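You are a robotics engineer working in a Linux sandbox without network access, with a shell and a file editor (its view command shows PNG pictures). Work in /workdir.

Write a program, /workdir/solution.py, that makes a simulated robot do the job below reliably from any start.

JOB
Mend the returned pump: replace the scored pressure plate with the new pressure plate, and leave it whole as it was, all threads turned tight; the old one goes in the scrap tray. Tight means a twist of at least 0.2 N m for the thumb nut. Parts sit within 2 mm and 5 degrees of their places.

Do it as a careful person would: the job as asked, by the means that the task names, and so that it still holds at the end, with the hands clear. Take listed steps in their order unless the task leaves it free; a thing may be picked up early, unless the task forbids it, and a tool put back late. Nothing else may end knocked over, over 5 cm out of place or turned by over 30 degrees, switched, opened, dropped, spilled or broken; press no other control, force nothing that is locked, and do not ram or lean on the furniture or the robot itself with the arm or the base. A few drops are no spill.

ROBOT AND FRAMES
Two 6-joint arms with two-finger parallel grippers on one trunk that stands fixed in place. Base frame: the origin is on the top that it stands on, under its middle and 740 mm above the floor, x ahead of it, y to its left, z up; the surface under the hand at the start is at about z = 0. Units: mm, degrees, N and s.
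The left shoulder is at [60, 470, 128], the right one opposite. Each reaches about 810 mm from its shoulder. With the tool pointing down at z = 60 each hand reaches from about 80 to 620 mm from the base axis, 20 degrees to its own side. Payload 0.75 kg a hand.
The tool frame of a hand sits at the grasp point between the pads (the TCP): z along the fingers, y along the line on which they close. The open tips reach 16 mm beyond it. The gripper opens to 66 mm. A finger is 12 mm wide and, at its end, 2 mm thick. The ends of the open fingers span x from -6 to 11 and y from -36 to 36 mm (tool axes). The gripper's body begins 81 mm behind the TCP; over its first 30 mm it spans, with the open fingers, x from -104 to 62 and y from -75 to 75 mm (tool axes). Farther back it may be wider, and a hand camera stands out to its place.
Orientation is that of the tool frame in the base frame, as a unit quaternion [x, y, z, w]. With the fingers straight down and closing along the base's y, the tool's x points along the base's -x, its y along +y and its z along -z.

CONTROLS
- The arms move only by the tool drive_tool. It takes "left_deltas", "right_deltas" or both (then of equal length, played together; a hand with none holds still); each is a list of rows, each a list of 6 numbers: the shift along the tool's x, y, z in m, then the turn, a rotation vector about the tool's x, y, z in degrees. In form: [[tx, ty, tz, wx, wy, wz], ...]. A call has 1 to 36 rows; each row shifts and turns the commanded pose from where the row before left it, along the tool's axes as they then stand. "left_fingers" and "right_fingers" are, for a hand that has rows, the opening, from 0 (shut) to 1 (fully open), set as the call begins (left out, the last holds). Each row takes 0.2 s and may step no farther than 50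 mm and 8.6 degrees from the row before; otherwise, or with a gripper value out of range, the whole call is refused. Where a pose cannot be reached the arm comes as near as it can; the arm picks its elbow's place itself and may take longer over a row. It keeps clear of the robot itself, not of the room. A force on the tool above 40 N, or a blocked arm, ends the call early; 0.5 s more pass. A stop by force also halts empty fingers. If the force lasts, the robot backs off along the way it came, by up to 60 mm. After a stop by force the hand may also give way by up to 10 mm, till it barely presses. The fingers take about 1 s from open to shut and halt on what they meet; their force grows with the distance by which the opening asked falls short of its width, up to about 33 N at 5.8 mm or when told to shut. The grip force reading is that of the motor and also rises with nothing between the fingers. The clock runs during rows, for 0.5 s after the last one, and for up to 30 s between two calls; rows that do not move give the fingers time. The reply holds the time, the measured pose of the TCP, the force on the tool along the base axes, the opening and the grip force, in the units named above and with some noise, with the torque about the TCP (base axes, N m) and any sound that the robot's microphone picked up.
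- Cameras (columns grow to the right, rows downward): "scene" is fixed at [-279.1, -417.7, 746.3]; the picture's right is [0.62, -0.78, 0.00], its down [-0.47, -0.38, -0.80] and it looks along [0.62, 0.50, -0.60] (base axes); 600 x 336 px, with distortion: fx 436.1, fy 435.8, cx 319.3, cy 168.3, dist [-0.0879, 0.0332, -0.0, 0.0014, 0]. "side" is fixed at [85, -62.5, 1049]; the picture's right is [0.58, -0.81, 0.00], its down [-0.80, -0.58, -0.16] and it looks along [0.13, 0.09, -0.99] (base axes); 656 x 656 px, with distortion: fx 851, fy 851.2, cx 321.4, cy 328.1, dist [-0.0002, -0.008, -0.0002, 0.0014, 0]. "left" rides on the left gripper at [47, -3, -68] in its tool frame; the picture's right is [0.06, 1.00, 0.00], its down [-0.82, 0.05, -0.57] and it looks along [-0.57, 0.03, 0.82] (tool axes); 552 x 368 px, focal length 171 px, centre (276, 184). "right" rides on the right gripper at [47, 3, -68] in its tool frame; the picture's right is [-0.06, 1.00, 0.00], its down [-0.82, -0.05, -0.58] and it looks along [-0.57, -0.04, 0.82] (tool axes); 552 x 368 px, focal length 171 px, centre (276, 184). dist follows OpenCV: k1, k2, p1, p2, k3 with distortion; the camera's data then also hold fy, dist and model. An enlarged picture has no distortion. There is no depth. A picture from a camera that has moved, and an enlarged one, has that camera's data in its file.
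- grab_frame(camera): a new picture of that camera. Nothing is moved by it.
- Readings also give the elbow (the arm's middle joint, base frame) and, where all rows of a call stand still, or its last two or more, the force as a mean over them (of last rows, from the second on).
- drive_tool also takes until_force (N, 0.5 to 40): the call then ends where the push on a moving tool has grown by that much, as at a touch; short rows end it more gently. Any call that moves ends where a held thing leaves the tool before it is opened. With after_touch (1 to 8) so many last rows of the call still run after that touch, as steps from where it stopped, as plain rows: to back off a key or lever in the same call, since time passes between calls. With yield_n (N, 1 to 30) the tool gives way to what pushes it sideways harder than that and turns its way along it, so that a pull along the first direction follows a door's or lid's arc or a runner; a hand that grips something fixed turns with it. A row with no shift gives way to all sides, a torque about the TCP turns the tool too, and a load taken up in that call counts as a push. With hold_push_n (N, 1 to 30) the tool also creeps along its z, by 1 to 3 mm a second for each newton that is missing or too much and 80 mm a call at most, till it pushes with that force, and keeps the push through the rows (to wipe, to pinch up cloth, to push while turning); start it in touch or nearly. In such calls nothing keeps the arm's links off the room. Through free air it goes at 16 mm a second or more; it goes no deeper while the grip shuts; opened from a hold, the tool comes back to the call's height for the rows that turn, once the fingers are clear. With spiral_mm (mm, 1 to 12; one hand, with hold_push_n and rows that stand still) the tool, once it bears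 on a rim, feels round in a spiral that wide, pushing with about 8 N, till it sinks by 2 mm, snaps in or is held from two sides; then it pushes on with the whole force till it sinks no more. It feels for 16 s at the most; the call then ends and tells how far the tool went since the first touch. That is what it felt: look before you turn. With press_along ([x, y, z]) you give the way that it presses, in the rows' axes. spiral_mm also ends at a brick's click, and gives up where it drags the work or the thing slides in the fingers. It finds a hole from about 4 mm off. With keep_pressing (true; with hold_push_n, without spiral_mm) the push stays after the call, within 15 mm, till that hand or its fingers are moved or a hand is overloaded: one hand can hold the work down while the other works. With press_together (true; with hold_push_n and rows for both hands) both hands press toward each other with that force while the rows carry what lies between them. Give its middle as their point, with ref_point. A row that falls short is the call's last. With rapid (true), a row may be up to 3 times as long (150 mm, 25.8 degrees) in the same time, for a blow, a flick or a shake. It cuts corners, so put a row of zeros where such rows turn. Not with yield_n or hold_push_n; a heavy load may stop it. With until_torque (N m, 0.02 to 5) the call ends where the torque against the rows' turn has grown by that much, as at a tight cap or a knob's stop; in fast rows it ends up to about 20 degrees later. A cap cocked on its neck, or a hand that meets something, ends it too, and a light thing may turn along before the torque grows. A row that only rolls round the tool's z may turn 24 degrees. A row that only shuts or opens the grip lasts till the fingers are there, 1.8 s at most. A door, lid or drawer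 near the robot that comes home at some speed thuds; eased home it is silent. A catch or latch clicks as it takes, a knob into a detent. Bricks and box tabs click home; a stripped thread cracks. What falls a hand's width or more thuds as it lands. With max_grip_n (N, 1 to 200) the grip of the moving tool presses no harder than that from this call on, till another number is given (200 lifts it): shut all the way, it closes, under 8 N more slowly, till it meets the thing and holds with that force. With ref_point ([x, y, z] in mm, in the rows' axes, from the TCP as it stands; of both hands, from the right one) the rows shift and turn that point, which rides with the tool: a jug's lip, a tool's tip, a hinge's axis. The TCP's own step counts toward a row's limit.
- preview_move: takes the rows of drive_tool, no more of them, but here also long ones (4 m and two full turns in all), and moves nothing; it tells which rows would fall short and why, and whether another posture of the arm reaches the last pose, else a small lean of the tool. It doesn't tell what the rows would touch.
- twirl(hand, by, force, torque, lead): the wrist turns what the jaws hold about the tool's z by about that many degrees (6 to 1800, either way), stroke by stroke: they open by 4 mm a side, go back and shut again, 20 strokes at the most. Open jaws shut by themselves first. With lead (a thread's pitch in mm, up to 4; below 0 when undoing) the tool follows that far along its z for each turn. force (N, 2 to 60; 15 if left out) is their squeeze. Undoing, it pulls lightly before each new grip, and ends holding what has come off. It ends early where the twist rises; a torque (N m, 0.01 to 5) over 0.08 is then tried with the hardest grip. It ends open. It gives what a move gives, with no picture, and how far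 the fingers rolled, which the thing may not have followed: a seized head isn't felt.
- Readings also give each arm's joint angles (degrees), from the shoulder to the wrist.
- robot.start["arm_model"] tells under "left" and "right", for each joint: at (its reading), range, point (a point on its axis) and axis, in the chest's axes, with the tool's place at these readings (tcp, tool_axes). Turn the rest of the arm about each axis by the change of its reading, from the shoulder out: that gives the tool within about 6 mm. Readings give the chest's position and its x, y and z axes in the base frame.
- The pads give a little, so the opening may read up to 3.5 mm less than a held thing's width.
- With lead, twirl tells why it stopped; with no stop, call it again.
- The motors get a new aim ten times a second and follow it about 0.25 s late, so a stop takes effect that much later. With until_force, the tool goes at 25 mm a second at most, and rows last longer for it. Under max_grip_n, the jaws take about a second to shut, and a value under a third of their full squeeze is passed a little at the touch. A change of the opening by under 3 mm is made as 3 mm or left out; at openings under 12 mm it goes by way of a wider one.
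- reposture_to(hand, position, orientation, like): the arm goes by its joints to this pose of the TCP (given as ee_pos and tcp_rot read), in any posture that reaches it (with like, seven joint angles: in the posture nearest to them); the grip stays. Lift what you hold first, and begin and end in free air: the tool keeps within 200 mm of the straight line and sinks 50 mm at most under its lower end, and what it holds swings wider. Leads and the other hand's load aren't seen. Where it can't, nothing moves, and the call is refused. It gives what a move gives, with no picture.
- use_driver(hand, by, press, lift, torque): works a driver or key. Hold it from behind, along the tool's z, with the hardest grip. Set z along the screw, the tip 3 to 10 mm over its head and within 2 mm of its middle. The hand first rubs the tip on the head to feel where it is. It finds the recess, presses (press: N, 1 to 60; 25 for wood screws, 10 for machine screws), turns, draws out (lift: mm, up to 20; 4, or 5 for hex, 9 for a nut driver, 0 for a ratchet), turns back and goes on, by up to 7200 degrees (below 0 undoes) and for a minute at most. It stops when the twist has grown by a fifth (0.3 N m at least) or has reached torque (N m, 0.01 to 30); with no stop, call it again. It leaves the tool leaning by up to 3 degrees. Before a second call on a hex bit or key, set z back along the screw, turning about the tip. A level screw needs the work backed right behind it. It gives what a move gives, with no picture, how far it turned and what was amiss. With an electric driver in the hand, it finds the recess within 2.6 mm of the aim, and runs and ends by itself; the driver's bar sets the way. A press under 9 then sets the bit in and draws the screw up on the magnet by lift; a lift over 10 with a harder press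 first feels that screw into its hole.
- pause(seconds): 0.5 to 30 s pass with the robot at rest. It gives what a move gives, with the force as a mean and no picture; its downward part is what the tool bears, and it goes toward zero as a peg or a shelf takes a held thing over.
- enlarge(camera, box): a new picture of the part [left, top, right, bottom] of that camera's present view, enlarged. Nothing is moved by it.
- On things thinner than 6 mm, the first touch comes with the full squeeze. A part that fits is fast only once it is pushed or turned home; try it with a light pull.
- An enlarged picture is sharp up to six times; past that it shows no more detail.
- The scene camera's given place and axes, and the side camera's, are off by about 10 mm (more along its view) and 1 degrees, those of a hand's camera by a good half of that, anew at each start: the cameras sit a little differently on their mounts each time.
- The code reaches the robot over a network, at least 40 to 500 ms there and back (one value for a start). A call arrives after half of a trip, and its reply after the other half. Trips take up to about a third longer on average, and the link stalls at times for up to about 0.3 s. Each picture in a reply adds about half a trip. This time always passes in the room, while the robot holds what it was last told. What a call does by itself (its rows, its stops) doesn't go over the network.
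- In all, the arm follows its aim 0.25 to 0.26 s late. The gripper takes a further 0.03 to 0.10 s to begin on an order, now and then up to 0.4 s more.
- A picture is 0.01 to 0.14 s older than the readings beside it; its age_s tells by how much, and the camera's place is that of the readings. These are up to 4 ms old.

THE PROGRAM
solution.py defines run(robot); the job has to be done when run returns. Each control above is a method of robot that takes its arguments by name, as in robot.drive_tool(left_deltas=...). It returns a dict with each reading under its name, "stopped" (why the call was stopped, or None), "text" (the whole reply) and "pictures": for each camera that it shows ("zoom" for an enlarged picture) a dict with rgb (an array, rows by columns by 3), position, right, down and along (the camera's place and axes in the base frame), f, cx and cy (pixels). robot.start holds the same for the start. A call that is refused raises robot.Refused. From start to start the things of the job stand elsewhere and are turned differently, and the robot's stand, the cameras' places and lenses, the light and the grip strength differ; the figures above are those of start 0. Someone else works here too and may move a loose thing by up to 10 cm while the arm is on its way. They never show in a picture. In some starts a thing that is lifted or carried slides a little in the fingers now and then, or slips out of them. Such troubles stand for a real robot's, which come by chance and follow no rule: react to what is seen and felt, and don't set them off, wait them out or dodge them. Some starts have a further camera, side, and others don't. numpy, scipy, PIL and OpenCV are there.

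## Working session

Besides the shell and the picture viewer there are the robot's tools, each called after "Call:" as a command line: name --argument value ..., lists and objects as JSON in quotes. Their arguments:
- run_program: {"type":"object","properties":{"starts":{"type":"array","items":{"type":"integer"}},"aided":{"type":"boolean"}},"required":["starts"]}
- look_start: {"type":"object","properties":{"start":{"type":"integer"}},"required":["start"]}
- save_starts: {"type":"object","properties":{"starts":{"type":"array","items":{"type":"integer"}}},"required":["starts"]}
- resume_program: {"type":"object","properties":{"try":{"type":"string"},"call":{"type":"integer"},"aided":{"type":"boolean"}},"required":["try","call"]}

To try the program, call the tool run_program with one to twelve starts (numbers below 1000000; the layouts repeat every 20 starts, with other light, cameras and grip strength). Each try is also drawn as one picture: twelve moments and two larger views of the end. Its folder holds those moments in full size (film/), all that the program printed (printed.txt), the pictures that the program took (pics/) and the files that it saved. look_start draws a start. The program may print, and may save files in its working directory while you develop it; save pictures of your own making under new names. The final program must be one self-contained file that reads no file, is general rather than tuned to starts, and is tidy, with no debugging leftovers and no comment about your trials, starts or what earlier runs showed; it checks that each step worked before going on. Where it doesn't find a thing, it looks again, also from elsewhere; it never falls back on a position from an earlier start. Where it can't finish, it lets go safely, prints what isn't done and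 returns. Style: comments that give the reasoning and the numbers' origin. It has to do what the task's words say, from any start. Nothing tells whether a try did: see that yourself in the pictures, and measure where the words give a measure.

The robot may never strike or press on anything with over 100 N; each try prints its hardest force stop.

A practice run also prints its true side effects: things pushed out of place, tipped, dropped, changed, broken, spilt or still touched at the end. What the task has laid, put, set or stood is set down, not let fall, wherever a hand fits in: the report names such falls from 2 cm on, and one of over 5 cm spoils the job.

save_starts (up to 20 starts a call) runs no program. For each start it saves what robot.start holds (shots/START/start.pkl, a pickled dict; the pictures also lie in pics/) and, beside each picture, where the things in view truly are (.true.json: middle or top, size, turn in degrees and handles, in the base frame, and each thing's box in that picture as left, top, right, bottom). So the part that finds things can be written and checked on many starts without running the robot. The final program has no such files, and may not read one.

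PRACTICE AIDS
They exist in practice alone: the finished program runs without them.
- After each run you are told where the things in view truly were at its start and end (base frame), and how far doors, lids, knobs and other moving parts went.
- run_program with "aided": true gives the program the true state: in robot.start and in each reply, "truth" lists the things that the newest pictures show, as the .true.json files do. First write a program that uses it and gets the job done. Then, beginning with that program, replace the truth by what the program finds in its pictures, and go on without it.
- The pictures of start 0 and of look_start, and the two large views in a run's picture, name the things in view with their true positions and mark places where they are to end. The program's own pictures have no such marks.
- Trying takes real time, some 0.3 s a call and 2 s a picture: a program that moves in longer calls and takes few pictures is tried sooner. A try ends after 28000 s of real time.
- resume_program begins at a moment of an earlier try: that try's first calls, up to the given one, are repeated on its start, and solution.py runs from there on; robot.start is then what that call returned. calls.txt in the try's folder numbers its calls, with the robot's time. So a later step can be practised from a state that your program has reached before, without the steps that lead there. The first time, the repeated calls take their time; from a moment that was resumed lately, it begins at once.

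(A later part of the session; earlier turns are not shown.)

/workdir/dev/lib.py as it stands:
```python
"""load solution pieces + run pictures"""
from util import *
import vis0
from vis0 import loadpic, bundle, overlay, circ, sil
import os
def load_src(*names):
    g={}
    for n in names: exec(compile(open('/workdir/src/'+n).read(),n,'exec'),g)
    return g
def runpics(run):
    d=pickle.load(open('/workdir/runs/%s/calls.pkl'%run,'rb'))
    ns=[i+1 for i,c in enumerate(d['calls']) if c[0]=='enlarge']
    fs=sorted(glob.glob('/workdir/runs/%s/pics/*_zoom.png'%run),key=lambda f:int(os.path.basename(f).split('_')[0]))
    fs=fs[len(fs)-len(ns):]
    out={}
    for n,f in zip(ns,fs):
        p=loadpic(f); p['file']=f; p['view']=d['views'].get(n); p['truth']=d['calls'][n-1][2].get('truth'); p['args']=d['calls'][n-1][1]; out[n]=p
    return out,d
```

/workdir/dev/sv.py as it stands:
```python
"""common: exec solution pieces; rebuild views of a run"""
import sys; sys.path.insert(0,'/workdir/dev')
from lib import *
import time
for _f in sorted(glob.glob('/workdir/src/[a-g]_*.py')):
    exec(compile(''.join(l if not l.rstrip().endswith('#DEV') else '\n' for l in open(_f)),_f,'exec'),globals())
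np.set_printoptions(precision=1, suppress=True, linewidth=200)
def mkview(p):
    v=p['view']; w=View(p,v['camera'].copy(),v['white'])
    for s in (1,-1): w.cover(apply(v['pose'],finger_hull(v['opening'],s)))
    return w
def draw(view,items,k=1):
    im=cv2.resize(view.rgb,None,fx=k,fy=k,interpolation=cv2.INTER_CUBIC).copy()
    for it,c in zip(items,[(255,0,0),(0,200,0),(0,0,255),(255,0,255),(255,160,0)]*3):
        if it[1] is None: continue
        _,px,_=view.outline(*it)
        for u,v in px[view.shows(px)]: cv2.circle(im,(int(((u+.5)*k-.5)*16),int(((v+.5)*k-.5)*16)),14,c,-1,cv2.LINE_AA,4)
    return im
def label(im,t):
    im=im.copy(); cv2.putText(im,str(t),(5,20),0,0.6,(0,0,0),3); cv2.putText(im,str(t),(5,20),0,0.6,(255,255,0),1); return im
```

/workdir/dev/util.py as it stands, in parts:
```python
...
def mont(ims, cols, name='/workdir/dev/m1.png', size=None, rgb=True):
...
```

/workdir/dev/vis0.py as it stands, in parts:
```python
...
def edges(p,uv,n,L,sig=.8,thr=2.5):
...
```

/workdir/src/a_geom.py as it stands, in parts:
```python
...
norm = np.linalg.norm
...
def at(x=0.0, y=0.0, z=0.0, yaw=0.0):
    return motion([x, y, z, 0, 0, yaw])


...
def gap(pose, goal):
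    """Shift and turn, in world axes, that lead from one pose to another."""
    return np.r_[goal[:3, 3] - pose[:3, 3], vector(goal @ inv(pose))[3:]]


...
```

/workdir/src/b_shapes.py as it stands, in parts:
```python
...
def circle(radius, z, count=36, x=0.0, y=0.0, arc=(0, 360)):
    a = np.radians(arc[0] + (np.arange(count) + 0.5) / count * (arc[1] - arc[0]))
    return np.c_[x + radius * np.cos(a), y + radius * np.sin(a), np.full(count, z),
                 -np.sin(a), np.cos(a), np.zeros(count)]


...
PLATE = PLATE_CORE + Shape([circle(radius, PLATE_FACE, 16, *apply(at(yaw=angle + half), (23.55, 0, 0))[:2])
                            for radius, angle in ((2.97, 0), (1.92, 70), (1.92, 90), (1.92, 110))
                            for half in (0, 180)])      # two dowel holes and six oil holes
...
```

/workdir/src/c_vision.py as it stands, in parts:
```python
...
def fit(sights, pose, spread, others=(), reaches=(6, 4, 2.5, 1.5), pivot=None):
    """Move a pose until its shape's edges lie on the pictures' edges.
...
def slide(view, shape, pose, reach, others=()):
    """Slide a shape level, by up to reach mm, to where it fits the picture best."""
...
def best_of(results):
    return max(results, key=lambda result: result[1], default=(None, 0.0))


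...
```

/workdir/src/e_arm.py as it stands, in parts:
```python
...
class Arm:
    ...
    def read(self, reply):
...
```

```bash
cd /workdir && for s in 6 8; do L=runs/011_start$s/log.txt; awk '/===== thumb nut pump/{f++} f==2' $L | grep -vE "^\s|travel" | sed -n '13,75p' | cut -c1-170 | awk '/tighten/{printf "%s ", $NF; next} {print}'; echo; done
```

```text
[528 800]     lower 3.0 [-0.4  1.7  5.4 -0.1  0.2  1.8] [0.  3.8 0.1]
[529 801]     lower 3.0 [-0.1  0.2  1.7  0.1  0.   2. ] [-1.5  7.6 -1. ]
[530 802]     lower 1.7 [-0.1  0.2  1.6  0.2 -0.1  2. ] [-0.7  5.2  4. ]
[531 803]     lower 1.6 [-0.1  0.2  1.6  0.2  0.   1.9] [-1.1  3.8  7.8]
[532 804]     lower 1.6 [-0.   0.2  1.6  0.1  0.1  1.8] [-1.3  2.3 13.3]
[534 804] measure thumb nut 534 0.82 24.2 [ 0.  -0.1 -0.1 -0.4 -0.2  0.1] [ -0.5   0.   18.8   0.1  -0.3 151.5] T:[-0.2  0.1 -0.2] z123 y-3 t0
[536 811] first False -162.9 0.02 [ 1.5 -4.4  0. ]
[537 811] measure thumb nut 537 0.82 24.2 [ 0.1 -0.1 -0.  -0.4 -0.4 -0.4] [ -0.3  -0.   18.9   0.9  -0.3 151.9] T:[-0.1  0.2  0.6] z121 y31 t0
[540 816] check thumb nut 540 0.83 [-0.3  0.3 -0.3 -0.3 -0.2  5.3] T:[-0.3  0.3  0.7] z121 y32 t0
[547 822]   settle 0.9 True 7 [ 0.3 -2.   1.1] -> [ 0.6  0.  -0.8  0.1 -0.2 -1.4]
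[548 826] stroke -1 6.9 False -163.0 24.2 0.07 [-0.9  3.3  3.2]
[548 826] REFUSED drive_tool row 3 steps farther than a row can; nothing moved
[548 826] TROUBLE **options):
Refused: row 3 steps farther than a row can; nothing moved

[553 832] sight 0.78 553 [0.1 0.3 0.1 0.1 0.1 0.2]
[554 832] check thumb nut 554 0.8 [-0.4  0.3 -1.3 -0.3 -0.3 -2.3] T:[-0.4  0.4  0.8] z120 y61 t0
[555 834]   settle 1.5 True 1 [-2.7 -0.5 -6.2] -> [ 0.  -0.3 -0.4 -0.6 -0.2 -1.4]
[557 836] check thumb nut 557 0.79 [ 0.2  0.1 -0.2 -0.  -0.1 -0.1] T:[-0.3  0.5  0.6] z120 y61 t0
[569 845]   settle 0.7 True 12 [ 2.6  1.1 -5.5] -> [-0.4 -0.8 -0.5 -0.1  0.3 -1.4]
[570 845] check thumb nut 570 0.82 [-0.2  0.6  0.1 -0.4 -0.3 -2.3] T:[-0.3  0.6  0.7] z120 y61 t0
[580 853]   settle 0.9 True 10 [-0.1 -1.2 -0.5] -> [ 0.3  0.1  1.2 -0.3 -0.  -1.3]
[581 857] stroke 1 5.4 False 166.4 24.2 -0.06 [0.5 1.6 1.9]
[583 862] check thumb nut 583 0.83 [-0.   0.6 -0.  -0.3 -0.4 -1.2] T:[-0.1  0.6  0.7] z121 y26 t0
[584 863]   settle 0.9 True 1 [ 0.5 -0.9  2.4] -> [ 0.3 -0.9 -0.6 -0.2  0.3  0.2]
[585 867] stroke 1 6.6 False 166.4 24.4 -0.01 [ 0.8 -3.9  0.3]
[586 868] pull 5.88 [ 0.  -0.6 -3.3]
[589 870] measure thumb nut 589 0.81 24.4 [-0.3  0.6  0.3 -0.4 -0.2  5.6] [ 0.1  0.  19.8 -0.1  0.5 83.1] T:[-0.5  0.6  0.6] z134 y-3 t0
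[591 872] sight 0.75 591 [-0.3 -0.1 -0.1 -0.1 -0.1 -0.1]
[592 872] measure thumb nut 592 0.78 24.4 [-0.  -0.  -0.  -0.   0.1  0. ] [ 0.1  0.  19.8 -0.1  0.6 83.1] T:[-0.3  0.1  0.4] z142 y-8 t0
[593 874]   settle 1.5 True 1 [ -0.7  -0.  -11.1] -> [-0.6  0.3 -1.1  0.  -0.1 -1.4]
[594 874] sight 0.72 594 [ 0.2  0.   0.1 -0.   0.  -0.1]
[595 874] measure thumb nut 595 0.8 24.4 [-0.   0.  -0.   0.1  0.1  0. ] [ 0.1  0.1 19.8 -0.2  0.6 83.1] T:[-0.2  0.7  0.5] z132 y-8 t0
[609 885]   settle 0.4 False 14 [-0.8  0.2 -4.2] -> [ 0.3  0.7 -0.1 -0.2 -0.5 -1.3]
[610 886]     lower 3.0 [-0.7  0.7  4.5  0.3 -0.1  1.6] [ 2.2 -6.6  1.3]
[611 887]     lower 3.0 [-0.2  0.4  1.8  0.   0.1  1.9] [-0.8  2.4  8.3]
[612 888]     lower 1.8 [-0.2  0.4  1.8  0.  -0.   1.8] [0.4 1.9 9.5]
[613 888]     lower 1.8 [-0.2  0.4  1.8  0.  -0.   1.6] [ 0.1  3.3 11.3]
[615 890] measure thumb nut 615 0.82 24.2 [-0.  -0.1 -0.1 -0.4  0.   0.3] [ 0.2  0.1 19.9  0.1  0.9 82.7] T:[-0.2  0.4 -0.1] z123 y-6 t0
[617 896] first False -163.2 0.03 [-0.1  0.1  2.5]
[618 896] measure thumb nut 618 0.83 24.2 [-0.1  0.1  0.1  0.2  0.2  0.7] [ 0.1  0.1 19.8 -0.2  0.7 82.1] T:[-0.1  0.6  1. ] z121 y28 t0
[621 902] check thumb nut 621 0.81 [-0.1  0.3 -0.2 -0.4 -0.2  2.6] T:[-0.1  0.4  0.8] z121 y29 t0
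[623 903]   settle 0.9 True 2 [ 1.1 -0.5 -0.7] -> [-0.2 -0.9 -0.7 -0.1  0.2 -1.3]
[624 908] stroke -1 6.9 False -163.0 24.2 0.01 [ 0.6 -1.5 -3.2]
[624 908] REFUSED drive_tool row 3 steps farther than a row can; nothing moved
[624 908] TROUBLE **options):
Refused: row 3 steps farther than a row can; nothing moved

[629 914] sight 0.78 629 [-0.2  0.2 -0.1  0.2  0.   0.2]
[630 914] check thumb nut 630 0.81 [-0.2  0.3 -1.3 -0.3 -0.3 -2.9] T:[-0.3  0.4  0.7] z120 y60 t0
[631 915]   settle 1.5 True 1 [ 0.3  1.6 -8.3] -> [ 1.  -1.   1.4 -0.4 -0.4 -1.6]
[633 917] check thumb nut 633 0.81 [-0.2 -0.  -0.3 -0.  -0.1 -0.1] T:[-0.5  0.4  0.4] z120 y60 t0
[646 928]   settle 0.7 True 13 [-0.   0.8 -4.3] -> [ 0.2  0.9 -0.9 -0.5 -0.  -1.5]
[647 928] check thumb nut 647 0.81 [-0.4  0.7  0.1 -0.3 -0.5 -3. ] T:[-0.4  0.7  0.5] z120 y60 t0
[647 928]   settle 0.9 True 0 [ 0.6  0.5 -0.9] -> [ 0.6  0.5 -0.9 -0.2  0.3 -0. ]
[648 932] stroke 1 5.2 False 166.2 24.4 -0.02 [-1.3  5.   3.7]
[650 936] check thumb nut 650 0.81 [-0.3  0.5  0.2 -0.3 -0.4 -1.9] T:[-0.3  0.6  0.8] z121 y25 t0
[658 943]   settle 0.9 True 8 [0.2 1.8 1.3] -> [ 0.2  0.5  1.  -0.2 -0.2 -1.6]
[659 947] stroke 1 6.4 False 166.4 24.4 0.0 [ 0.9 -3.  -0.4]
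[660 948] pull 6.78 [ 1.7 -3.5 -2.3]
[663 950] measure thumb nut 663 0.8 24.4 [-0.2  0.8  0.6 -0.3  0.1  3.8] [-1.1 -0.1 18.3  0.   0.  85.3] T:[-0.2  0.4 -0.2] z134 y-5 t0
[665 953] sight 0.76 665 [ 0.  -0.3 -0.2 -0.2  0.  -0.1]
[666 953] measure thumb nut 666 0.78 24.4 [-0.   0.  -0.   0.   0.1  0. ] [-1.1 -0.1 18.4 -0.   0.1 85.3] T:[-0.4  0.3  0.6] z143 y-10 t0

[626 1024]     lower 3.0 [ 0.3 -0.7  4.6 -0.  -0.3  1.2] [-0.1  0.2  3.3]
[627 1025]     lower 3.0 [-0.3 -0.2  1.8  0.2  0.3  1.6] [-0.3 -0.9  5.4]
[628 1026]     lower 1.8 [-0.3 -0.1  1.7 -0.3 -0.1  1.4] [ 3.2 -3.8  1.1]
[629 1026]     lower 1.7 [-0.4 -0.3  1.7 -0.3 -0.1  1.3] [-4.   5.   6.2]
[630 1027]     lower 1.7 [-0.4 -0.2  1.7 -0.1  0.   1.2] [-6.   5.8 10.3]
[632 1028] measure thumb nut 632 0.87 24.1 [ 0.   0.  -0.1 -0.2 -0.3  0.3] [ -0.4  -0.   17.5   0.2  -0.2 104.9] T:[-0.3 -0.2 -0.1] z123 y51 t0
[634 1035] first False -163.4 0.01 [0.4 0.1 3.2]
[635 1035] measure thumb nut 635 0.87 24.1 [ 0.  -0.1  0.2 -0.4 -0.2  0.4] [ -0.3  -0.   17.3   0.4   0.3 104.5] T:[-0.4 -0.2  0.6] z121 y87 t0
[638 1041] check thumb nut 638 0.87 [-0.5 -0.2 -0.5 -0.2 -0.2  6.5] T:[-0.5 -0.2  0.5] z121 y88 t0
[639 1042]   settle 0.9 True 1 [0.1 0.7 2.1] -> [ 0.4  0.3  0.4 -0.2 -0.2 -0. ]
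[640 1047] stroke -1 6.9 False -163.0 24.1 0.01 [ 1.1 -0.7 -2.2]
[640 1047] REFUSED drive_tool row 3 steps farther than a row can; nothing moved
[640 1047] TROUBLE **options):
Refused: row 3 steps farther than a row can; nothing moved

[645 1054] sight 0.79 645 [-0.3  0.   0.3  0.2 -0.1 -0.1]
[646 1054] check thumb nut 646 0.86 [-0.3 -0.1 -1.1 -0.  -0.4  0.2] T:[-0.3 -0.1  0.9] z120 y117 t0
[647 1055]   settle 1.5 True 1 [ 0.1  0.8 -8.6] -> [-0.8 -0.1  0.6 -0.4  0.1 -1.3]
[649 1057] check thumb nut 649 0.82 [-0.4 -0.  -0.   0.  -0.  -0. ] T:[-0.7 -0.1  0.9] z120 y117 t0
[658 1066]   settle 0.7 True 9 [-0.8 -0.1 -0.7] -> [-0.3  0.4 -0.2 -0.3  0.  -0.9]
[659 1066] check thumb nut 659 0.84 [-0.4 -0.2  0.4 -0.1 -0.5  0.1] T:[-0.5 -0.2  1.3] z120 y117 t0
[659 1066]   settle 0.9 True 0 [ 0.4  0.6 -0.2] -> [ 0.4  0.6 -0.2 -0.3  0.4 -0. ]
[660 1070] stroke 1 5.7 False 165.8 24.3 -0.01 [-2.   1.6  3.1]
[662 1075] check thumb nut 662 0.82 [-0.4 -0.1  0.1 -0.  -0.4  0.7] T:[-0.5 -0.1  1.2] z121 y82 t0
[663 1076]   settle 0.9 True 1 [-0.4  1.4  0.8] -> [ 0.4 -0.7  0.8 -0.5 -0.1 -0.9]
[664 1080] stroke 1 6.8 False 166.1 24.4 -0.02 [-0.7  1.2  0.6]
[665 1082] pull 4.89 [ 0.5 -0.7 -3.3]
[668 1084] measure thumb nut 668 0.83 24.4 [-0.  -0.5  0.4  0.  -0.3  7.2] [  0.4  -0.   17.9   0.6  -0.2 108.5] T:[-0.4  0.2  0.3] z135 y53 t0
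[670 1086] sight 0.83 670 [ 0.1 -0.1 -0.2 -0.1  0.   0.1]
[671 1086] measure thumb nut 671 0.83 24.4 [ 0. -0. -0. -0.  0.  0.] [  0.4  -0.   17.9   0.6  -0.2 108.5] T:[-0.2 -0.4  0.8] z142 y48 t1
[672 1088]   settle 1.5 True 1 [ -0.8   0.5 -11.5] -> [-0.6 -1.1  0.2 -0.4 -0.2 -1.2]
[673 1088] sight 0.84 673 [ 0.4 -0.3 -0.3  0.  -0.1 -0.1]
[674 1088] measure thumb nut 674 0.81 24.4 [ 0.  0. -0.  0. -0. -0.] [  0.4  -0.   18.    0.6  -0.2 108.5] T:[ 0.  -0.3  0.8] z130 y47 t1
[687 1100]   settle 0.4 True 13 [-1.  -0.8 -2.5] -> [ 0.1  0.4  0.  -0.2  0.2 -1.1]
[688 1101]     lower 3.0 [-0.9 -1.8  5.8 -0.   0.2  1.2] [0.3 0.  1.7]
[689 1102]     lower 3.0 [-0.6 -0.6  3.5 -0.2  0.   1.2] [ 1.9 -2.9 -0.2]
[690 1103]     lower 3.0 [-0.3 -0.4  1.7 -0.2 -0.2  1.3] [-2.3  0.6  8. ]
[691 1104]     lower 1.7 [-0.3 -0.4  1.7 -0.2 -0.2  1.3] [-2.7  0.  13.1]
[693 1105] measure thumb nut 693 0.87 24.4 [ 0.  -0.  -0.1 -0.  -0.1  0.4] [  0.5  -0.   18.1   0.7  -0.2 108.1] T:[-0.4 -0.5 -0.1] z123 y49 t0
[695 1112] first False -163.1 0.09 [-0.1  0.7  1.9]
[696 1112] measure thumb nut 696 0.86 24.1 [-0.1  0.1 -0.  -0.4 -0.4  2.7] [  0.3  -0.1  18.1   1.1   0.2 105.4] T:[-0.3 -0.5  0.6] z121 y86 t0
[699 1118] check thumb nut 699 0.87 [-0.2 -0.6 -0.7 -0.2 -0.3  5.8] T:[-0.2 -0.6  0.4] z121 y87 t0
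[702 1121]   settle 0.9 True 3 [1.8 1.7 0.5] -> [-0.6  0.2 -0.3 -0.4  0.  -1.1]
[703 1125] stroke -1 6.9 False -163.1 24.1 0.04 [ 2.  -2.8  1. ]
[703 1125] REFUSED drive_tool row 3 steps farther than a row can; nothing moved
[703 1125] TROUBLE **options):
Refused: row 3 steps farther than a row can; nothing moved

[708 1132] sight 0.79 708 [-0.3  0.6  0.2  0.1  0.   0.1]
[709 1132] check thumb nut 709 0.86 [-0.3 -0.1 -1.1 -0.1 -0.4 -0.8] T:[-0.4 -0.1  0.9] z120 y116 t0
[710 1133]   settle 1.5 True 1 [-0.2  2.1 -8.4] -> [ 1.1 -0.4  0.4 -0.1 -0.4 -1.4]
[712 1135] check thumb nut 712 0.85 [ 0.   0.1 -0.2  0.1 -0.1 -0. ] T:[-0.4 -0.1  0.8] z120 y116 t0
[718 1141]   settle 0.7 True 6 [ 0.3  0.4 -3.2] -> [ 0.  -0.  -0.3 -0.   0.  -1.3]
[719 1141] check thumb nut 719 0.83 [-0.3 -0.1 -0.2 -0.1 -0.5 -0.8] T:[-0.3 -0.1  0.6] z120 y116 t0
[719 1141]   settle 0.9 True 0 [ 0.3  0.1 -0.3] -> [ 0.3  0.1 -0.3  0.   0.5 -0. ]
[720 1145] stroke 1 5.6 False 165.9 24.3 -0.03 [ 0.9 -0.2  0.5]
[722 1150] check thumb nut 722 0.83 [-0.3  0.1 -0.2 -0.  -0.4  0.3] T:[-0.4  0.1  0.7] z121 y81 t0
[723 1151]   settle 0.9 True 1 [ 1.   0.8 -0.2] -> [ 0.8  0.2 -0.3  0.3  0.4 -1. ]
[724 1155] stroke 1 6.7 False 166.3 24.6 -0.06 [ 1.1 -1.6  0.3]
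[725 1157] pull 7.08 [ 0.9 -0.6 -3.3]
[728 1159] measure thumb nut 728 0.83 24.6 [ 0.1 -0.4  0.1 -0.3 -0.1  6.5] [  0.2   0.1  19.2  -0.4  -0.1 109.3] T:[-0.6 -0.2 -0.1] z134 y52 t0
[730 1161] sight 0.88 730 [-0.1 -0.4  0.1 -0.1  0.1 -0.1]
[731 1161] measure thumb nut 731 0.86 24.6 [-0.  0. -0. -0.  0.  0.] [  0.2   0.1  19.3  -0.4  -0.1 109.3] T:[-0.1 -0.1  1. ] z141 y47 t1
```

```bash
cd /workdir && for s in 0 6 8 13; do L=runs/011_start$s/log.txt; echo "== $s"; awk '/===== thumb nut pump/{f++} f<2' $L | grep -E "=====|Trouble:|Refused:|False 1|sits|park|errors|>>" | grep -v "stroke" | cut -c1-130; done
```

```text
== 0
[25 35] errors right [ -0.1  -1.1   1.2   4.9  -1.3   3.2  28.5 -30.4   0.1  -0.1]
[32 58] errors left [ -0.1  -0.6   0.7   2.8   3.2  -1.4  35.4 -17.5  -0.6   1.8]
[32 58] ===== thumb nut bench
[71 142] park thumb nut [ 240.   215.     0.    -0.     0.  -106.8] -5920.94
[82 162] ===== thumb nut bench
[130 252] park thumb nut [195.  140.   -0.   -0.    0.  -76.4] -5883.39
[140 270] ===== cover bench
[150 288] park cover [330. 290.   0.   0.  -0.   0.] -5783.07
[161 307] ===== backing ring bench
[176 324] park backing ring [120.  125.    0.   -0.   -0.   59.9] -5928.39
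[185 340] ===== plate spring bench
[199 358] park plate spring [150.  200.    0.    0.    0.   90.3] -5820.77
[210 378] ===== scored plate tray
[220 394] park scored plate [210.    5.    0.    0.    0.   60.1] -5806.68
[262 465] ===== new plate pump
[272 478] park new plate [210.    5.    0.   -0.   -0.   59.7] -5812.65
[317 549] sits new plate [  0.1  -0.2   0.1   0.5  -0.4 179.9]
[317 549] ===== plate spring pump
[350 590] sits plate spring [-0.5  0.4  0.   0.4  1.3 29.5]
[350 590] ===== backing ring pump
[380 626]   settle 0.4 False 14 [-0.1  0.8 -3.6] -> [-0.1  0.3  0.2 -0.5 -0.   0. ]
[390 635] sits backing ring [-0.2 -0.2  0.6 -0.1  0.2 -0.6]
[390 635] ===== cover pump
[435 687] sits cover [-0.3  0.2  0.   0.1  0.2 -0.1]
[435 687] ===== thumb nut pump
[495 798]   >> drive_tool {'left_fingers': 0.0, 'until_torque': 0.12} stopped in row 28 (left hand): the torque grew by the amount
[512 811] sits thumb nut [ 0.3 -0.   0.3  0.2  0.1 -5.5]
== 6
[25 34] errors right [-0.   0.5 -0.7  2.6  0.3 -2.7  4.5 -3.4  2.4  0.8]
[33 56] errors left [-0.   0.3 -0.5 -1.5 -0.6 -1.8 -9.6  4.9  0.   1.4]
[33 56] ===== thumb nut bench
[90 162] park thumb nut [270.   95.    0.   -0.   -0.  -94.6] -5908.19
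[100 180] ===== thumb nut bench
[143 267] park thumb nut [165.  170.   -0.   -0.   -0.  -75.9] -5937.08
[153 286] ===== cover bench
[164 304] park cover [285.  215.    0.    0.    0.    0.2] -5784.57
[174 324] ===== backing ring bench
[187 339] park backing ring [ 90.  155.    0.   -0.   -0.   59.7] -5926.58
[197 356] ===== plate spring bench
[216 380] park plate spring [180.  245.    0.   -0.   -0.   90.4] -5875.11
[227 399] ===== scored plate tray
[254 446] ===== new plate pump
[282 481] sits new plate [-0.2  0.4 -0.1  0.3  0.2 -0.1]
[282 481] ===== plate spring pump
[319 531] sits plate spring [-0.4 -0.6 -0.7 -2.3 -1.5 -0.2]
[319 531] ===== backing ring pump
[358 576] sits backing ring [ 0.1 -0.6  0.6  0.2  0.1 -0.1]
[358 576] ===== cover pump
[390 614]   settle 0.4 False 14 [-0.4  0.5 -2.2] -> [ 0.9 -1.4  0.  -0.6 -0.6 -0.1]
[409 634] sits cover [ 0.5 -0.6 -0.4 -0.2 -0.1 -0.2]
[409 634] ===== thumb nut pump
[481 748]   >> drive_tool {'left_fingers': 0.0, 'until_torque': 0.12} stopped in row 29 (left hand): the torque grew by the amount
[492 757] sits thumb nut [-0.   0.7  0.7 -0.1 -0.2  2.4]
== 8
[25 44] errors right [ 0.   0.1 -0.2 -0.2 -0.7 -1.5 -8.3  9.6  0.1 -0.6]
[33 69] errors left [  0.    0.2   0.   -1.   -1.5   0.6 -11.7   7.5   0.5  -0.9]
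[33 69] ===== thumb nut bench
[81 167] park thumb nut [ 360.   275.     0.    -0.     0.  -106.5] -5911.94
[92 189] ===== thumb nut bench
[133 279] park thumb nut [120.  215.    0.   -0.    0.  -76.1] -5902.27
[142 298] ===== cover bench
[156 319] park cover [285.  365.    0.   -0.   -0.    0.2] -5781.32
[165 338] ===== backing ring bench
[179 356] park backing ring [390.  200.    0.    0.    0.   -0.1] -5970.3
[189 374] ===== plate spring bench
[209 396]   settle 0.7 False 13 [ 1.3  2.7 -7.1] -> [ 0.1  1.5 -1.8  0.1  0.2 -0.2]
Refused: row 1 steps farther than a row can; nothing moved
[228 426] park plate spring [165.  275.    0.   -0.    0.   89.6] -5842.76
[239 446] ===== scored plate tray
[251 465] park scored plate [150.   35.    0.    0.    0.  -89.7] -5818.34
[295 545] ===== new plate pump
[338 608] sits new plate [ -0.5  -0.2   0.1   0.9  -0.4 179.9]
[338 608] ===== plate spring pump
[369 649] sits plate spring [ -0.1  -1.3   0.8   1.8  -2.  149.8]
<run_path>.Trouble: the plate spring does not sit right
[408 704] sits plate spring [  1.1  -1.4   0.1   1.3   0.1 -59.8]
<run_path>.Trouble: the plate spring does not sit right
[449 759] sits plate spring [ 0.6  0.1 -0.2 -0.8 -0.1 90.1]
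[449 759] ===== backing ring pump
[479 796] sits backing ring [-0.6 -0.5  0.6  0.3  0.2  0. ]
[479 796] ===== cover pump
[518 850] sits cover [ 0.5 -0.  -0.3  0.1  0.1  0.1]
[518 850] ===== thumb nut pump
[584 972]   >> drive_tool {'left_fingers': 0.0, 'until_torque': 0.12} stopped in row 29 (left hand): the torque grew by the amount
[596 982] sits thumb nut [-0.4  0.3  0.3  0.1 -0.3 -8.1]
== 13
[25 46] errors right [  0.    0.3  -0.   -1.4  -2.7   0.9 -17.6   4.5   0.   -0.7]
[33 72] errors left [ 0.   0.3  0.  -1.  -0.7  0.1 -9.7 -0.5  0.1 -0.5]
[33 72] ===== thumb nut bench
[76 175] park thumb nut [ 225.   230.     0.     0.     0.  -107.1] -5856.46
[86 198] ===== thumb nut bench
[138 317] park thumb nut [360.  245.    0.    0.   -0.  -86.7] -5972.89
[148 339] ===== cover bench
[159 360] park cover [285.  335.    0.    0.   -0.    0.1] -5783.53
[169 382] ===== backing ring bench
[181 400] park backing ring [150.  215.    0.    0.    0.  -60.3] -6006.22
[190 420] ===== plate spring bench
[203 441] park plate spring [420.  305.   -0.    0.    0.   74.9] -5854.02
[213 463] ===== scored plate tray
[224 483] park scored plate [150.   20.    0.    0.   -0.   75.1] -5810.46
[273 595] ===== new plate pump
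[304 654] sits new plate [  0.2  -0.1  -0.1   0.4  -0.4 180. ]
[304 654] ===== plate spring pump
[343 711] sits plate spring [  1.    0.7  -3.4   0.4  -3.8 149.6]
<run_path>.Trouble: the plate spring does not sit right
[388 778] sits plate spring [ -0.1   1.8  -3.6   1.3   0.  -90.2]
<run_path>.Trouble: the plate spring does not sit right
[433 846] sits plate spring [ 1.  -0.4 -0.1 -0.4  1.1 60.1]
[433 846] ===== backing ring pump
[462 892] sits backing ring [ 0.3 -0.3  0.6  0.1  0.2  0.4]
[462 892] ===== cover pump
[504 958] sits cover [-0.5  0.8  0.3  0.2  0.1 -0.1]
[504 958] ===== thumb nut pump
[564 1084]   >> drive_tool {'left_fingers': 0.0, 'until_torque': 0.12} stopped in row 31 (left hand): the torque grew by the amoun
[577 1098] sits thumb nut [ 0.4 -0.3  0.   0.4  0.2 -0.4]
```

```bash
cd /workdir && awk '/===== plate spring bench/{f=1} /===== scored/{f=0} f' runs/011_start8/log.txt | cut -c1-170 | head -24; for s in 0 6 8 13; do echo == $s; grep -E "(check|measure|sits) plate spring" runs/011_start$s/log.txt | sed -e 's/plate spring//' -e 's/\[[^]]*\] \[[^]]*\] T/T/' -e 's/\[[^]]*\] T/T/' | cut -c1-150 | paste - - | head -14; done
```

```text
[189 374] ===== plate spring bench
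[190 375] travel left [262.  159.2 121.2] 89 level 160.0
[192 381] sight 0.79 192 [ 0.1  0.   0.3 -0.1 -0.1 -0.2]
[193 381] check plate spring 193 0.58 [-0.1  0.1 -0.5  3.4  0.9 -0. ] T:[ 0.  -0.3 -0.4] z82 y-90 t0
[194 382]   settle 1.5 True 1 [-0.3  2.  -8. ] -> [-0.3 -1.5  1.3  0.1 -0.2 -0.4]
[196 384] check plate spring 196 0.57 [ 0.9  2.1 -3.1  0.1 -0.3 -0. ] T:[ 0.9  1.8 -3.5] z82 y-90 t0
[209 396]   settle 0.7 False 13 [ 1.3  2.7 -7.1] -> [ 0.1  1.5 -1.8  0.1  0.2 -0.2]
[210 397] travel left [263.1 160.3 117.6] -91 level 160.0
[211 405] REFUSED drive_tool row 1 steps farther than a row can; nothing moved
[211 405] TROUBLE **options):
       ~~~~~~~~~~^^^^^^^^^^^^^^^^^^^^^
  File "solution.py", line 670, in drive
    reply = self.robot.drive_tool(**{self.side + "_deltas": rows}, **options)
  File "solution.py", line 1394, in g
    try: r = f(**k)
             ~^^^^^
           ~~~~~~~~~~~~^^
Refused: row 1 steps farther than a row can; nothing moved

[214 410] travel left [263.1 160.3 117.6] -91 level 160.0
== 0
[190 350] check  190 0.67 T:[-0.1 -0.3 -0.1] z82 y-90 t0	[194 353] check  194 0.61 T:[ 0.3 -0.2  0.5] z82 y-90 t0
[199 358] measure  199 0.56 32.9 T:[-0.5 -0.9 -3.1] z110 y-90 t0	[202 368] measure  202 0.54 32.9 T:[ 1.2  0.3 -3. ] z31 y-1 t9
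[321 560] check  321 0.63 T:[ 0.9  0.4 -3.9] z7 y-2 t0	[324 562] check  324 0.59 T:[-0.  -0.2 -0.3] z7 y-2 t0
[329 568] measure  329 0.62 32.9 T:[ 0.2 -0.8  1. ] z26 y-2 t0	[332 575] measure  332 0.66 32.9 T:[-0.3  0.3  0.2] z115 y-61 t1
[335 576] measure  335 0.64 32.9 T:[-0.1 -0.1  0.5] z106 y-60 t1	[350 590] check  350 0.7 T:[-0.3  0.4  0.1] z82 y-60 t0
[350 590] sits  [-0.5  0.4  0.   0.4  1.3 29.5]	
== 6
[202 366] check  202 0.56 T:[-0.1  0.9  0.2] z82 y-90 t0	[205 369] check  205 0.56 T:[-0.3  0.9  0.4] z82 y-90 t0
[216 380] measure  216 0.49 32.8 T:[-0.2 -0.6 -1.9] z109 y-90 t1	[219 389] measure  219 0.51 32.8 T:[ 1.5  0.8 -0.5] z29 y-2 t3
[287 497] check  287 0.65 T:[1.3 1.4 0.5] z7 y-2 t0	[290 500] check  290 0.63 T:[1.5 1.2 0.7] z7 y-2 t0
[293 503] measure  293 0.63 32.9 T:[ 2.   1.2 -0.1] z27 y-2 t0	[297 512] measure  297 0.61 32.9 T:[-0.3 -0.1 -0.4] z116 y-90 t1
[301 514] measure  301 0.61 32.9 T:[ 0.3 -0.4 -0.3] z108 y-90 t2	[319 531] check  319 0.56 T:[-0.5 -0.3 -0.6] z82 y-91 t0
[319 531] sits  [-0.4 -0.6 -0.7 -2.3 -1.5 -0.2]	
== 8
[193 381] check  193 0.58 T:[ 0.  -0.3 -0.4] z82 y-90 t0	[196 384] check  196 0.57 T:[ 0.9  1.8 -3.5] z82 y-90 t0
[217 413] check  217 0.54 T:[ 0.6  0.2 -3.2] z82 y-89 t0	[220 417] check  220 0.48 T:[ 1.6 -1.  -3. ] z82 y-89 t0
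[228 426] measure  228 0.47 32.9 T:[ 0.5 -1.8 -3.6] z106 y-87 t0	[231 436] measure  231 0.56 32.9 T:[ 0.5 -0.6 -2.3] z32 y4 t6
[341 617] check  341 0.68 T:[-0.4 -0.2  0.7] z7 y4 t0	[344 620] check  344 0.66 T:[-0.5 -0.5  1. ] z7 y4 t0
[348 624] measure  348 0.62 33.0 T:[-0.4 -0.7 -0.1] z27 y4 t0	[351 632] measure  351 0.62 33.0 T:[-0.2  0.2  0.4] z114 y63 t1
[354 633] measure  354 0.61 33.0 T:[ 0.6 -0.6  0.4] z108 y63 t2	[369 649] check  369 0.62 T:[ 0.1 -0.6  0.9] z82 y62 t0
[369 649] sits  [ -0.1  -1.3   0.8   1.8  -2.  149.8]	[376 665] check  376 0.7 T:[ 0.1 -0.4  0.9] z82 y62 t0
[379 668] check  379 0.62 T:[-0.2 -0.4  0.9] z82 y62 t0	[383 674] measure  383 0.54 32.9 T:[ 0.5  0.  -0.3] z109 y63 t0
[387 684] measure  387 0.61 32.5 T:[-0.3  0.5 -0.3] z118 y-150 t2	[390 685] measure  390 0.58 32.5 T:[ 0.6  0.5 -1.4] z109 y-150 t2
[408 704] check  408 0.69 T:[0.1 0.5 0.2] z82 y-151 t0	[408 704] sits  [  1.1  -1.4   0.1   1.3   0.1 -59.8]
[415 718] check  415 0.75 T:[0.1 0.2 0.1] z82 y-151 t0	[419 722] check  419 0.75 T:[ 0.2 -0.5 -1. ] z82 y-151 t0
[423 728] measure  423 0.58 32.9 T:[-0.3  0.1 -0.4] z111 y-151 t0	[427 738] measure  427 0.66 32.9 T:[0.2 0.3 0.6] z119 y0 t1
[430 740] measure  430 0.65 32.9 T:[ 0.  -0.4  0.3] z108 y0 t1	[449 759] check  449 0.65 T:[ 0.5  0.2 -0.1] z82 y0 t0
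[449 759] sits  [ 0.6  0.1 -0.2 -0.8 -0.1 90.1]	
== 13
[194 429] check  194 0.61 T:[ 0.4 -0.3 -0.7] z82 y-90 t0	[197 434] check  197 0.6 T:[0.2 0.3 0.9] z82 y-90 t0
[203 441] measure  203 0.57 33.0 T:[-0.  -0.2 -0.8] z110 y-90 t0	[205 450] measure  205 0.6 33.0 T:[-2.5  1.1 -0.9] z35 y-14 t1
[307 664] check  307 0.67 T:[-2.2  0.6 -2. ] z7 y-14 t0	[310 668] check  310 0.64 T:[-2.1  0.2 -0.8] z7 y-14 t0
[314 673] measure  314 0.63 32.9 T:[-2.   0.4 -2. ] z27 y-14 t0	[317 682] measure  317 0.64 32.9 T:[-0.3 -0.3  0.2] z115 y59 t1
[320 684] measure  320 0.63 32.9 T:[-0.1  0.4 -0.1] z109 y60 t1	[343 711] check  343 0.59 T:[-0.   0.4 -3.3] z82 y59 t0
[343 711] sits  [  1.    0.7  -3.4   0.4  -3.8 149.6]	[349 725] check  349 0.65 T:[ 0.7 -0.4 -0.9] z82 y59 t0
[353 731] check  353 0.64 T:[ 0.3 -0.2  1. ] z82 y59 t0	[360 740] measure  360 0.68 32.8 T:[ 0.4 -0.1 -0.4] z110 y59 t0
[363 749] measure  363 0.7 32.8 T:[ 0.2 -0.3  0.2] z120 y179 t1	[366 751] measure  366 0.7 32.8 T:[ 0.  -0.6  1. ] z107 y179 t0
[388 778] check  388 0.64 T:[-0.2  0.7 -3.5] z82 y179 t0	[388 778] sits  [ -0.1   1.8  -3.6   1.3   0.  -90.2]
[395 794] check  395 0.72 T:[-0.3  0.4 -0.1] z82 y179 t0	[398 798] check  398 0.63 T:[-0.2 -0.2  0.5] z82 y179 t0
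[404 806] measure  404 0.63 32.9 T:[ 0.4 -0.2 -0.8] z109 y179 t0	[408 817] measure  408 0.68 32.9 T:[0.  0.6 0.1] z119 y-30 t1
[412 820] measure  412 0.64 32.9 T:[-0.4  0.2 -0.4] z109 y-31 t0	[433 846] check  433 0.66 T:[ 0.1  0.7 -0. ] z82 y-31 t0
[433 846] sits  [ 1.  -0.4 -0.1 -0.4  1.1 60.1]	
```

```bash
cd /workdir/dev && python3 - <<'E'
from sv import *
ims=[]
for r,ns in (('011_start0',(190,199,202,321,335,350)),('011_start8',(196,228,369)),('011_start13',(205,343,388))):
    P,d=runpics(r); ims+=[label(P[n]['rgb'],r[9:]+':%d'%n) for n in ns]
mont(ims,3,size=(520,347))
E
```

```text
(no output)
```

View /workdir/dev/m1.png

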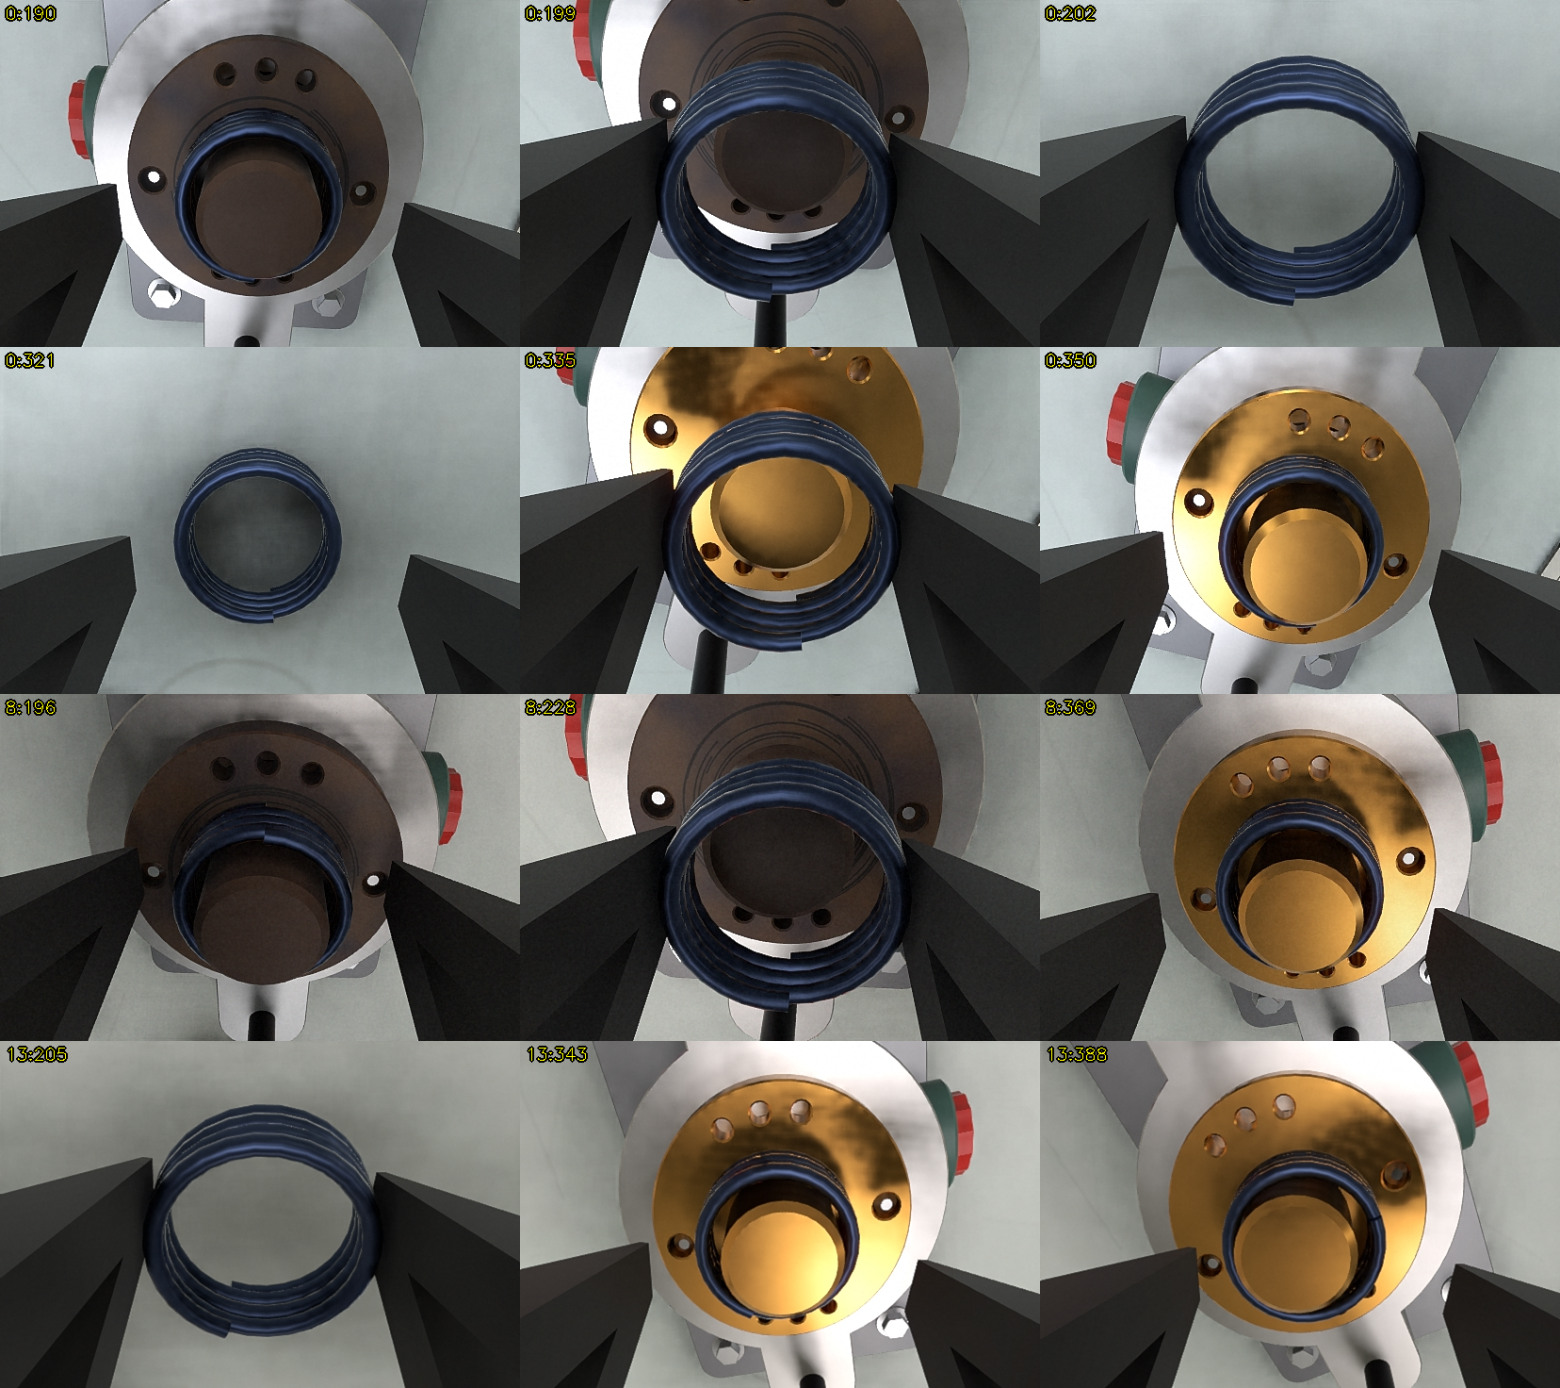

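```bash
cd /workdir/dev && cat > t_spr.py <<'E'
from sv import *
import re
class Coil(Shape):
    def __init__(s,R=15.6,W=1.4,z0=1.4,z1=12.8):
        w=circle(R,0,288,arc=(0,1080)); w[:,2]=np.linspace(z0,z1,288); s.W=W
        super().__init__([w],[],[(0,0,17,1.8,12.3,14.2)])
    def outline(self,eye):
        wire=self.edges[::2]; middle=self.edges[:,:3]-eye
        side=np.cross(wire[:,3:],middle[::2]); side*=self.W/norm(side,axis=1,keepdims=True)
        fl=np.vstack([wire+np.c_[k*side,0*side] for k in (1,-1)])
        rays=fl[:,:3]-eye; rays/=norm(rays,axis=1,keepdims=True)
        miss=(middle**2).sum(1)-(rays@middle.T)**2
        return fl[miss.min(1)>(0.97*self.W)**2]
def data(runs,name='plate spring',idx=1):
    D=[]
    for r in runs:
        P,d=runpics(r); L=open('/workdir/runs/%s/log.txt'%r).read()
        c=[t for t in d['calls'][1][2].get('truth') or P[min(P)]['truth'] if t['name']=='pump cover']
        for n in P:
            c=c or [t for t in P[n]['truth'] if t['name']=='pump cover']
        c=c[0]['centre']
        for kind,n in re.findall(r'(check|measure) %s (\d+)'%name,L):
            p=P[int(n)]; w=name.split(); t=[t for t in p['truth'] if w[0] in t['name'] and w[-1] in t['name']]
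            if not t: continue
            D.append((r[9:]+':'+n,kind,p,t[0],c))
    return D
if __name__=='__main__':
    D=data(['011_start%d'%s for s in (0,6,8,13)]); print(D[0][3])
    pickle.dump(D,open('spr.pkl','wb'))
    C=Coil(); ims=[]
    for nm,kind,p,t,c in D:
        if nm not in ('0:202','0:321','0:335','0:350','13:205','8:196'): continue
        v=mkview(p); T=p['view']['pump']@at(t['centre'][0]-c[0],t['centre'][1]-c[1],t['centre'][2]-7.1,t['yaw'])
        oth=[(PLATE,p['view']['pump']@at(z=66))]
        res=[]
        for y in (0,90,180,270):
            q,_=slide(v,C,T@at(yaw=y),4,oth); res.append(fit([(v,C)],q,[3,3,3,3,3,3],oth,(5,3,2,1.5)))
        q,sh=best_of(res); print(nm,[round(r[1],2) for r in res],gap(T,q)); ims.append(label(draw(v,[(C,q,oth)]),nm))
    mont(ims,3,size=(552,368))
E
python3 t_spr.py
```

```text
{'name': 'plate spring', 'centre': [315.0, 100.0, 82.0], 'size': [34.0, 34.0, 14.0], 'yaw': -90.0, 'tilt': 0, 'foot_top_z': [75.0, 89.0]}
0:202 [0.6, 0.46, 0.55, 0.62] [ -0.9   0.7   0.4  -1.5   2.6 -90. ]
0:321 [0.6, 0.69, 0.79, 0.81] [ -0.   -0.2   0.4  -0.4  -1.3 -90. ]
0:335 [0.6, 0.66, 0.69, 0.59] [  -0.1   -0.3    0.6    1.7   -1.8 -180. ]
0:350 [0.65, 0.66, 0.65, 0.64] [-0.4  0.2 -0.8 -1.7  1.  90. ]
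8:196 [0.55, 0.57, 0.56, 0.58] [ -0.   -0.5   0.1  -0.1  -1.2 -90. ]
13:205 [0.62, 0.49, 0.76, 0.78] [ -2.4   1.1  -0.8  -0.6   1.2 -90. ]
```

```bash
cd /workdir/dev && cat > t_spr2.py <<'E'
from t_spr import *
D=pickle.load(open('spr.pkl','rb')); ims=[]
sel=[d for d in D if d[0] in ('0:202','0:321','0:335','0:350','13:205','8:196')]
C=Coil()
for nm,kind,p,t,c in sel:
    v=mkview(p); T=p['view']['pump']@at(t['centre'][0]-c[0],t['centre'][1]-c[1],t['centre'][2]-7.1,t['yaw'])
    oth=[(PLATE,p['view']['pump']@at(z=66))]
    res=[]
    for y in range(0,360,30):
        q,_=slide(v,C,T@at(yaw=y),4,oth); res.append(fit([(v,C)],q,[3,3,3,6,6,30],oth,(8,5,3,2,1.5)))
    q,sh=best_of(res); print(nm,[round(r[1],2) for r in res],gap(T,q)); ims.append(label(draw(v,[(C,q,oth)]),nm))
mont(ims,3,size=(552,368))
E
python3 t_spr2.py
```

```text
0:202 [0.61, 0.6, 0.49, 0.47, 0.55, 0.57, 0.53, 0.59, 0.62, 0.64, 0.63, 0.64] [ -0.9   0.7   0.8   0.2   2.7 -30. ]
0:321 [0.61, 0.65, 0.68, 0.69, 0.76, 0.71, 0.8, 0.81, 0.79, 0.81, 0.71, 0.69] [ -0.   -0.2   0.4  -0.4  -1.4 -90. ]
0:335 [0.6, 0.61, 0.58, 0.66, 0.65, 0.69, 0.69, 0.56, 0.58, 0.56, 0.62, 0.6] [  -0.    -0.3    0.6    1.6   -2.  -180. ]
0:350 [0.63, 0.66, 0.67, 0.65, 0.71, 0.53, 0.63, 0.66, 0.62, 0.62, 0.63, 0.64] [ -0.5   0.2  -0.4  -1.2   2.7 120. ]
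8:196 [0.58, 0.57, 0.52, 0.57, 0.57, 0.57, 0.57, 0.57, 0.56, 0.59, 0.59, 0.66] [  0.1  -0.1   1.3   1.5   0.3 -29.8]
13:205 [0.63, 0.6, 0.52, 0.54, 0.4, 0.73, 0.76, 0.67, 0.74, 0.78, 0.81, 0.8] [ -2.5   1.1  -0.4  -0.3   1.2 -60. ]
```

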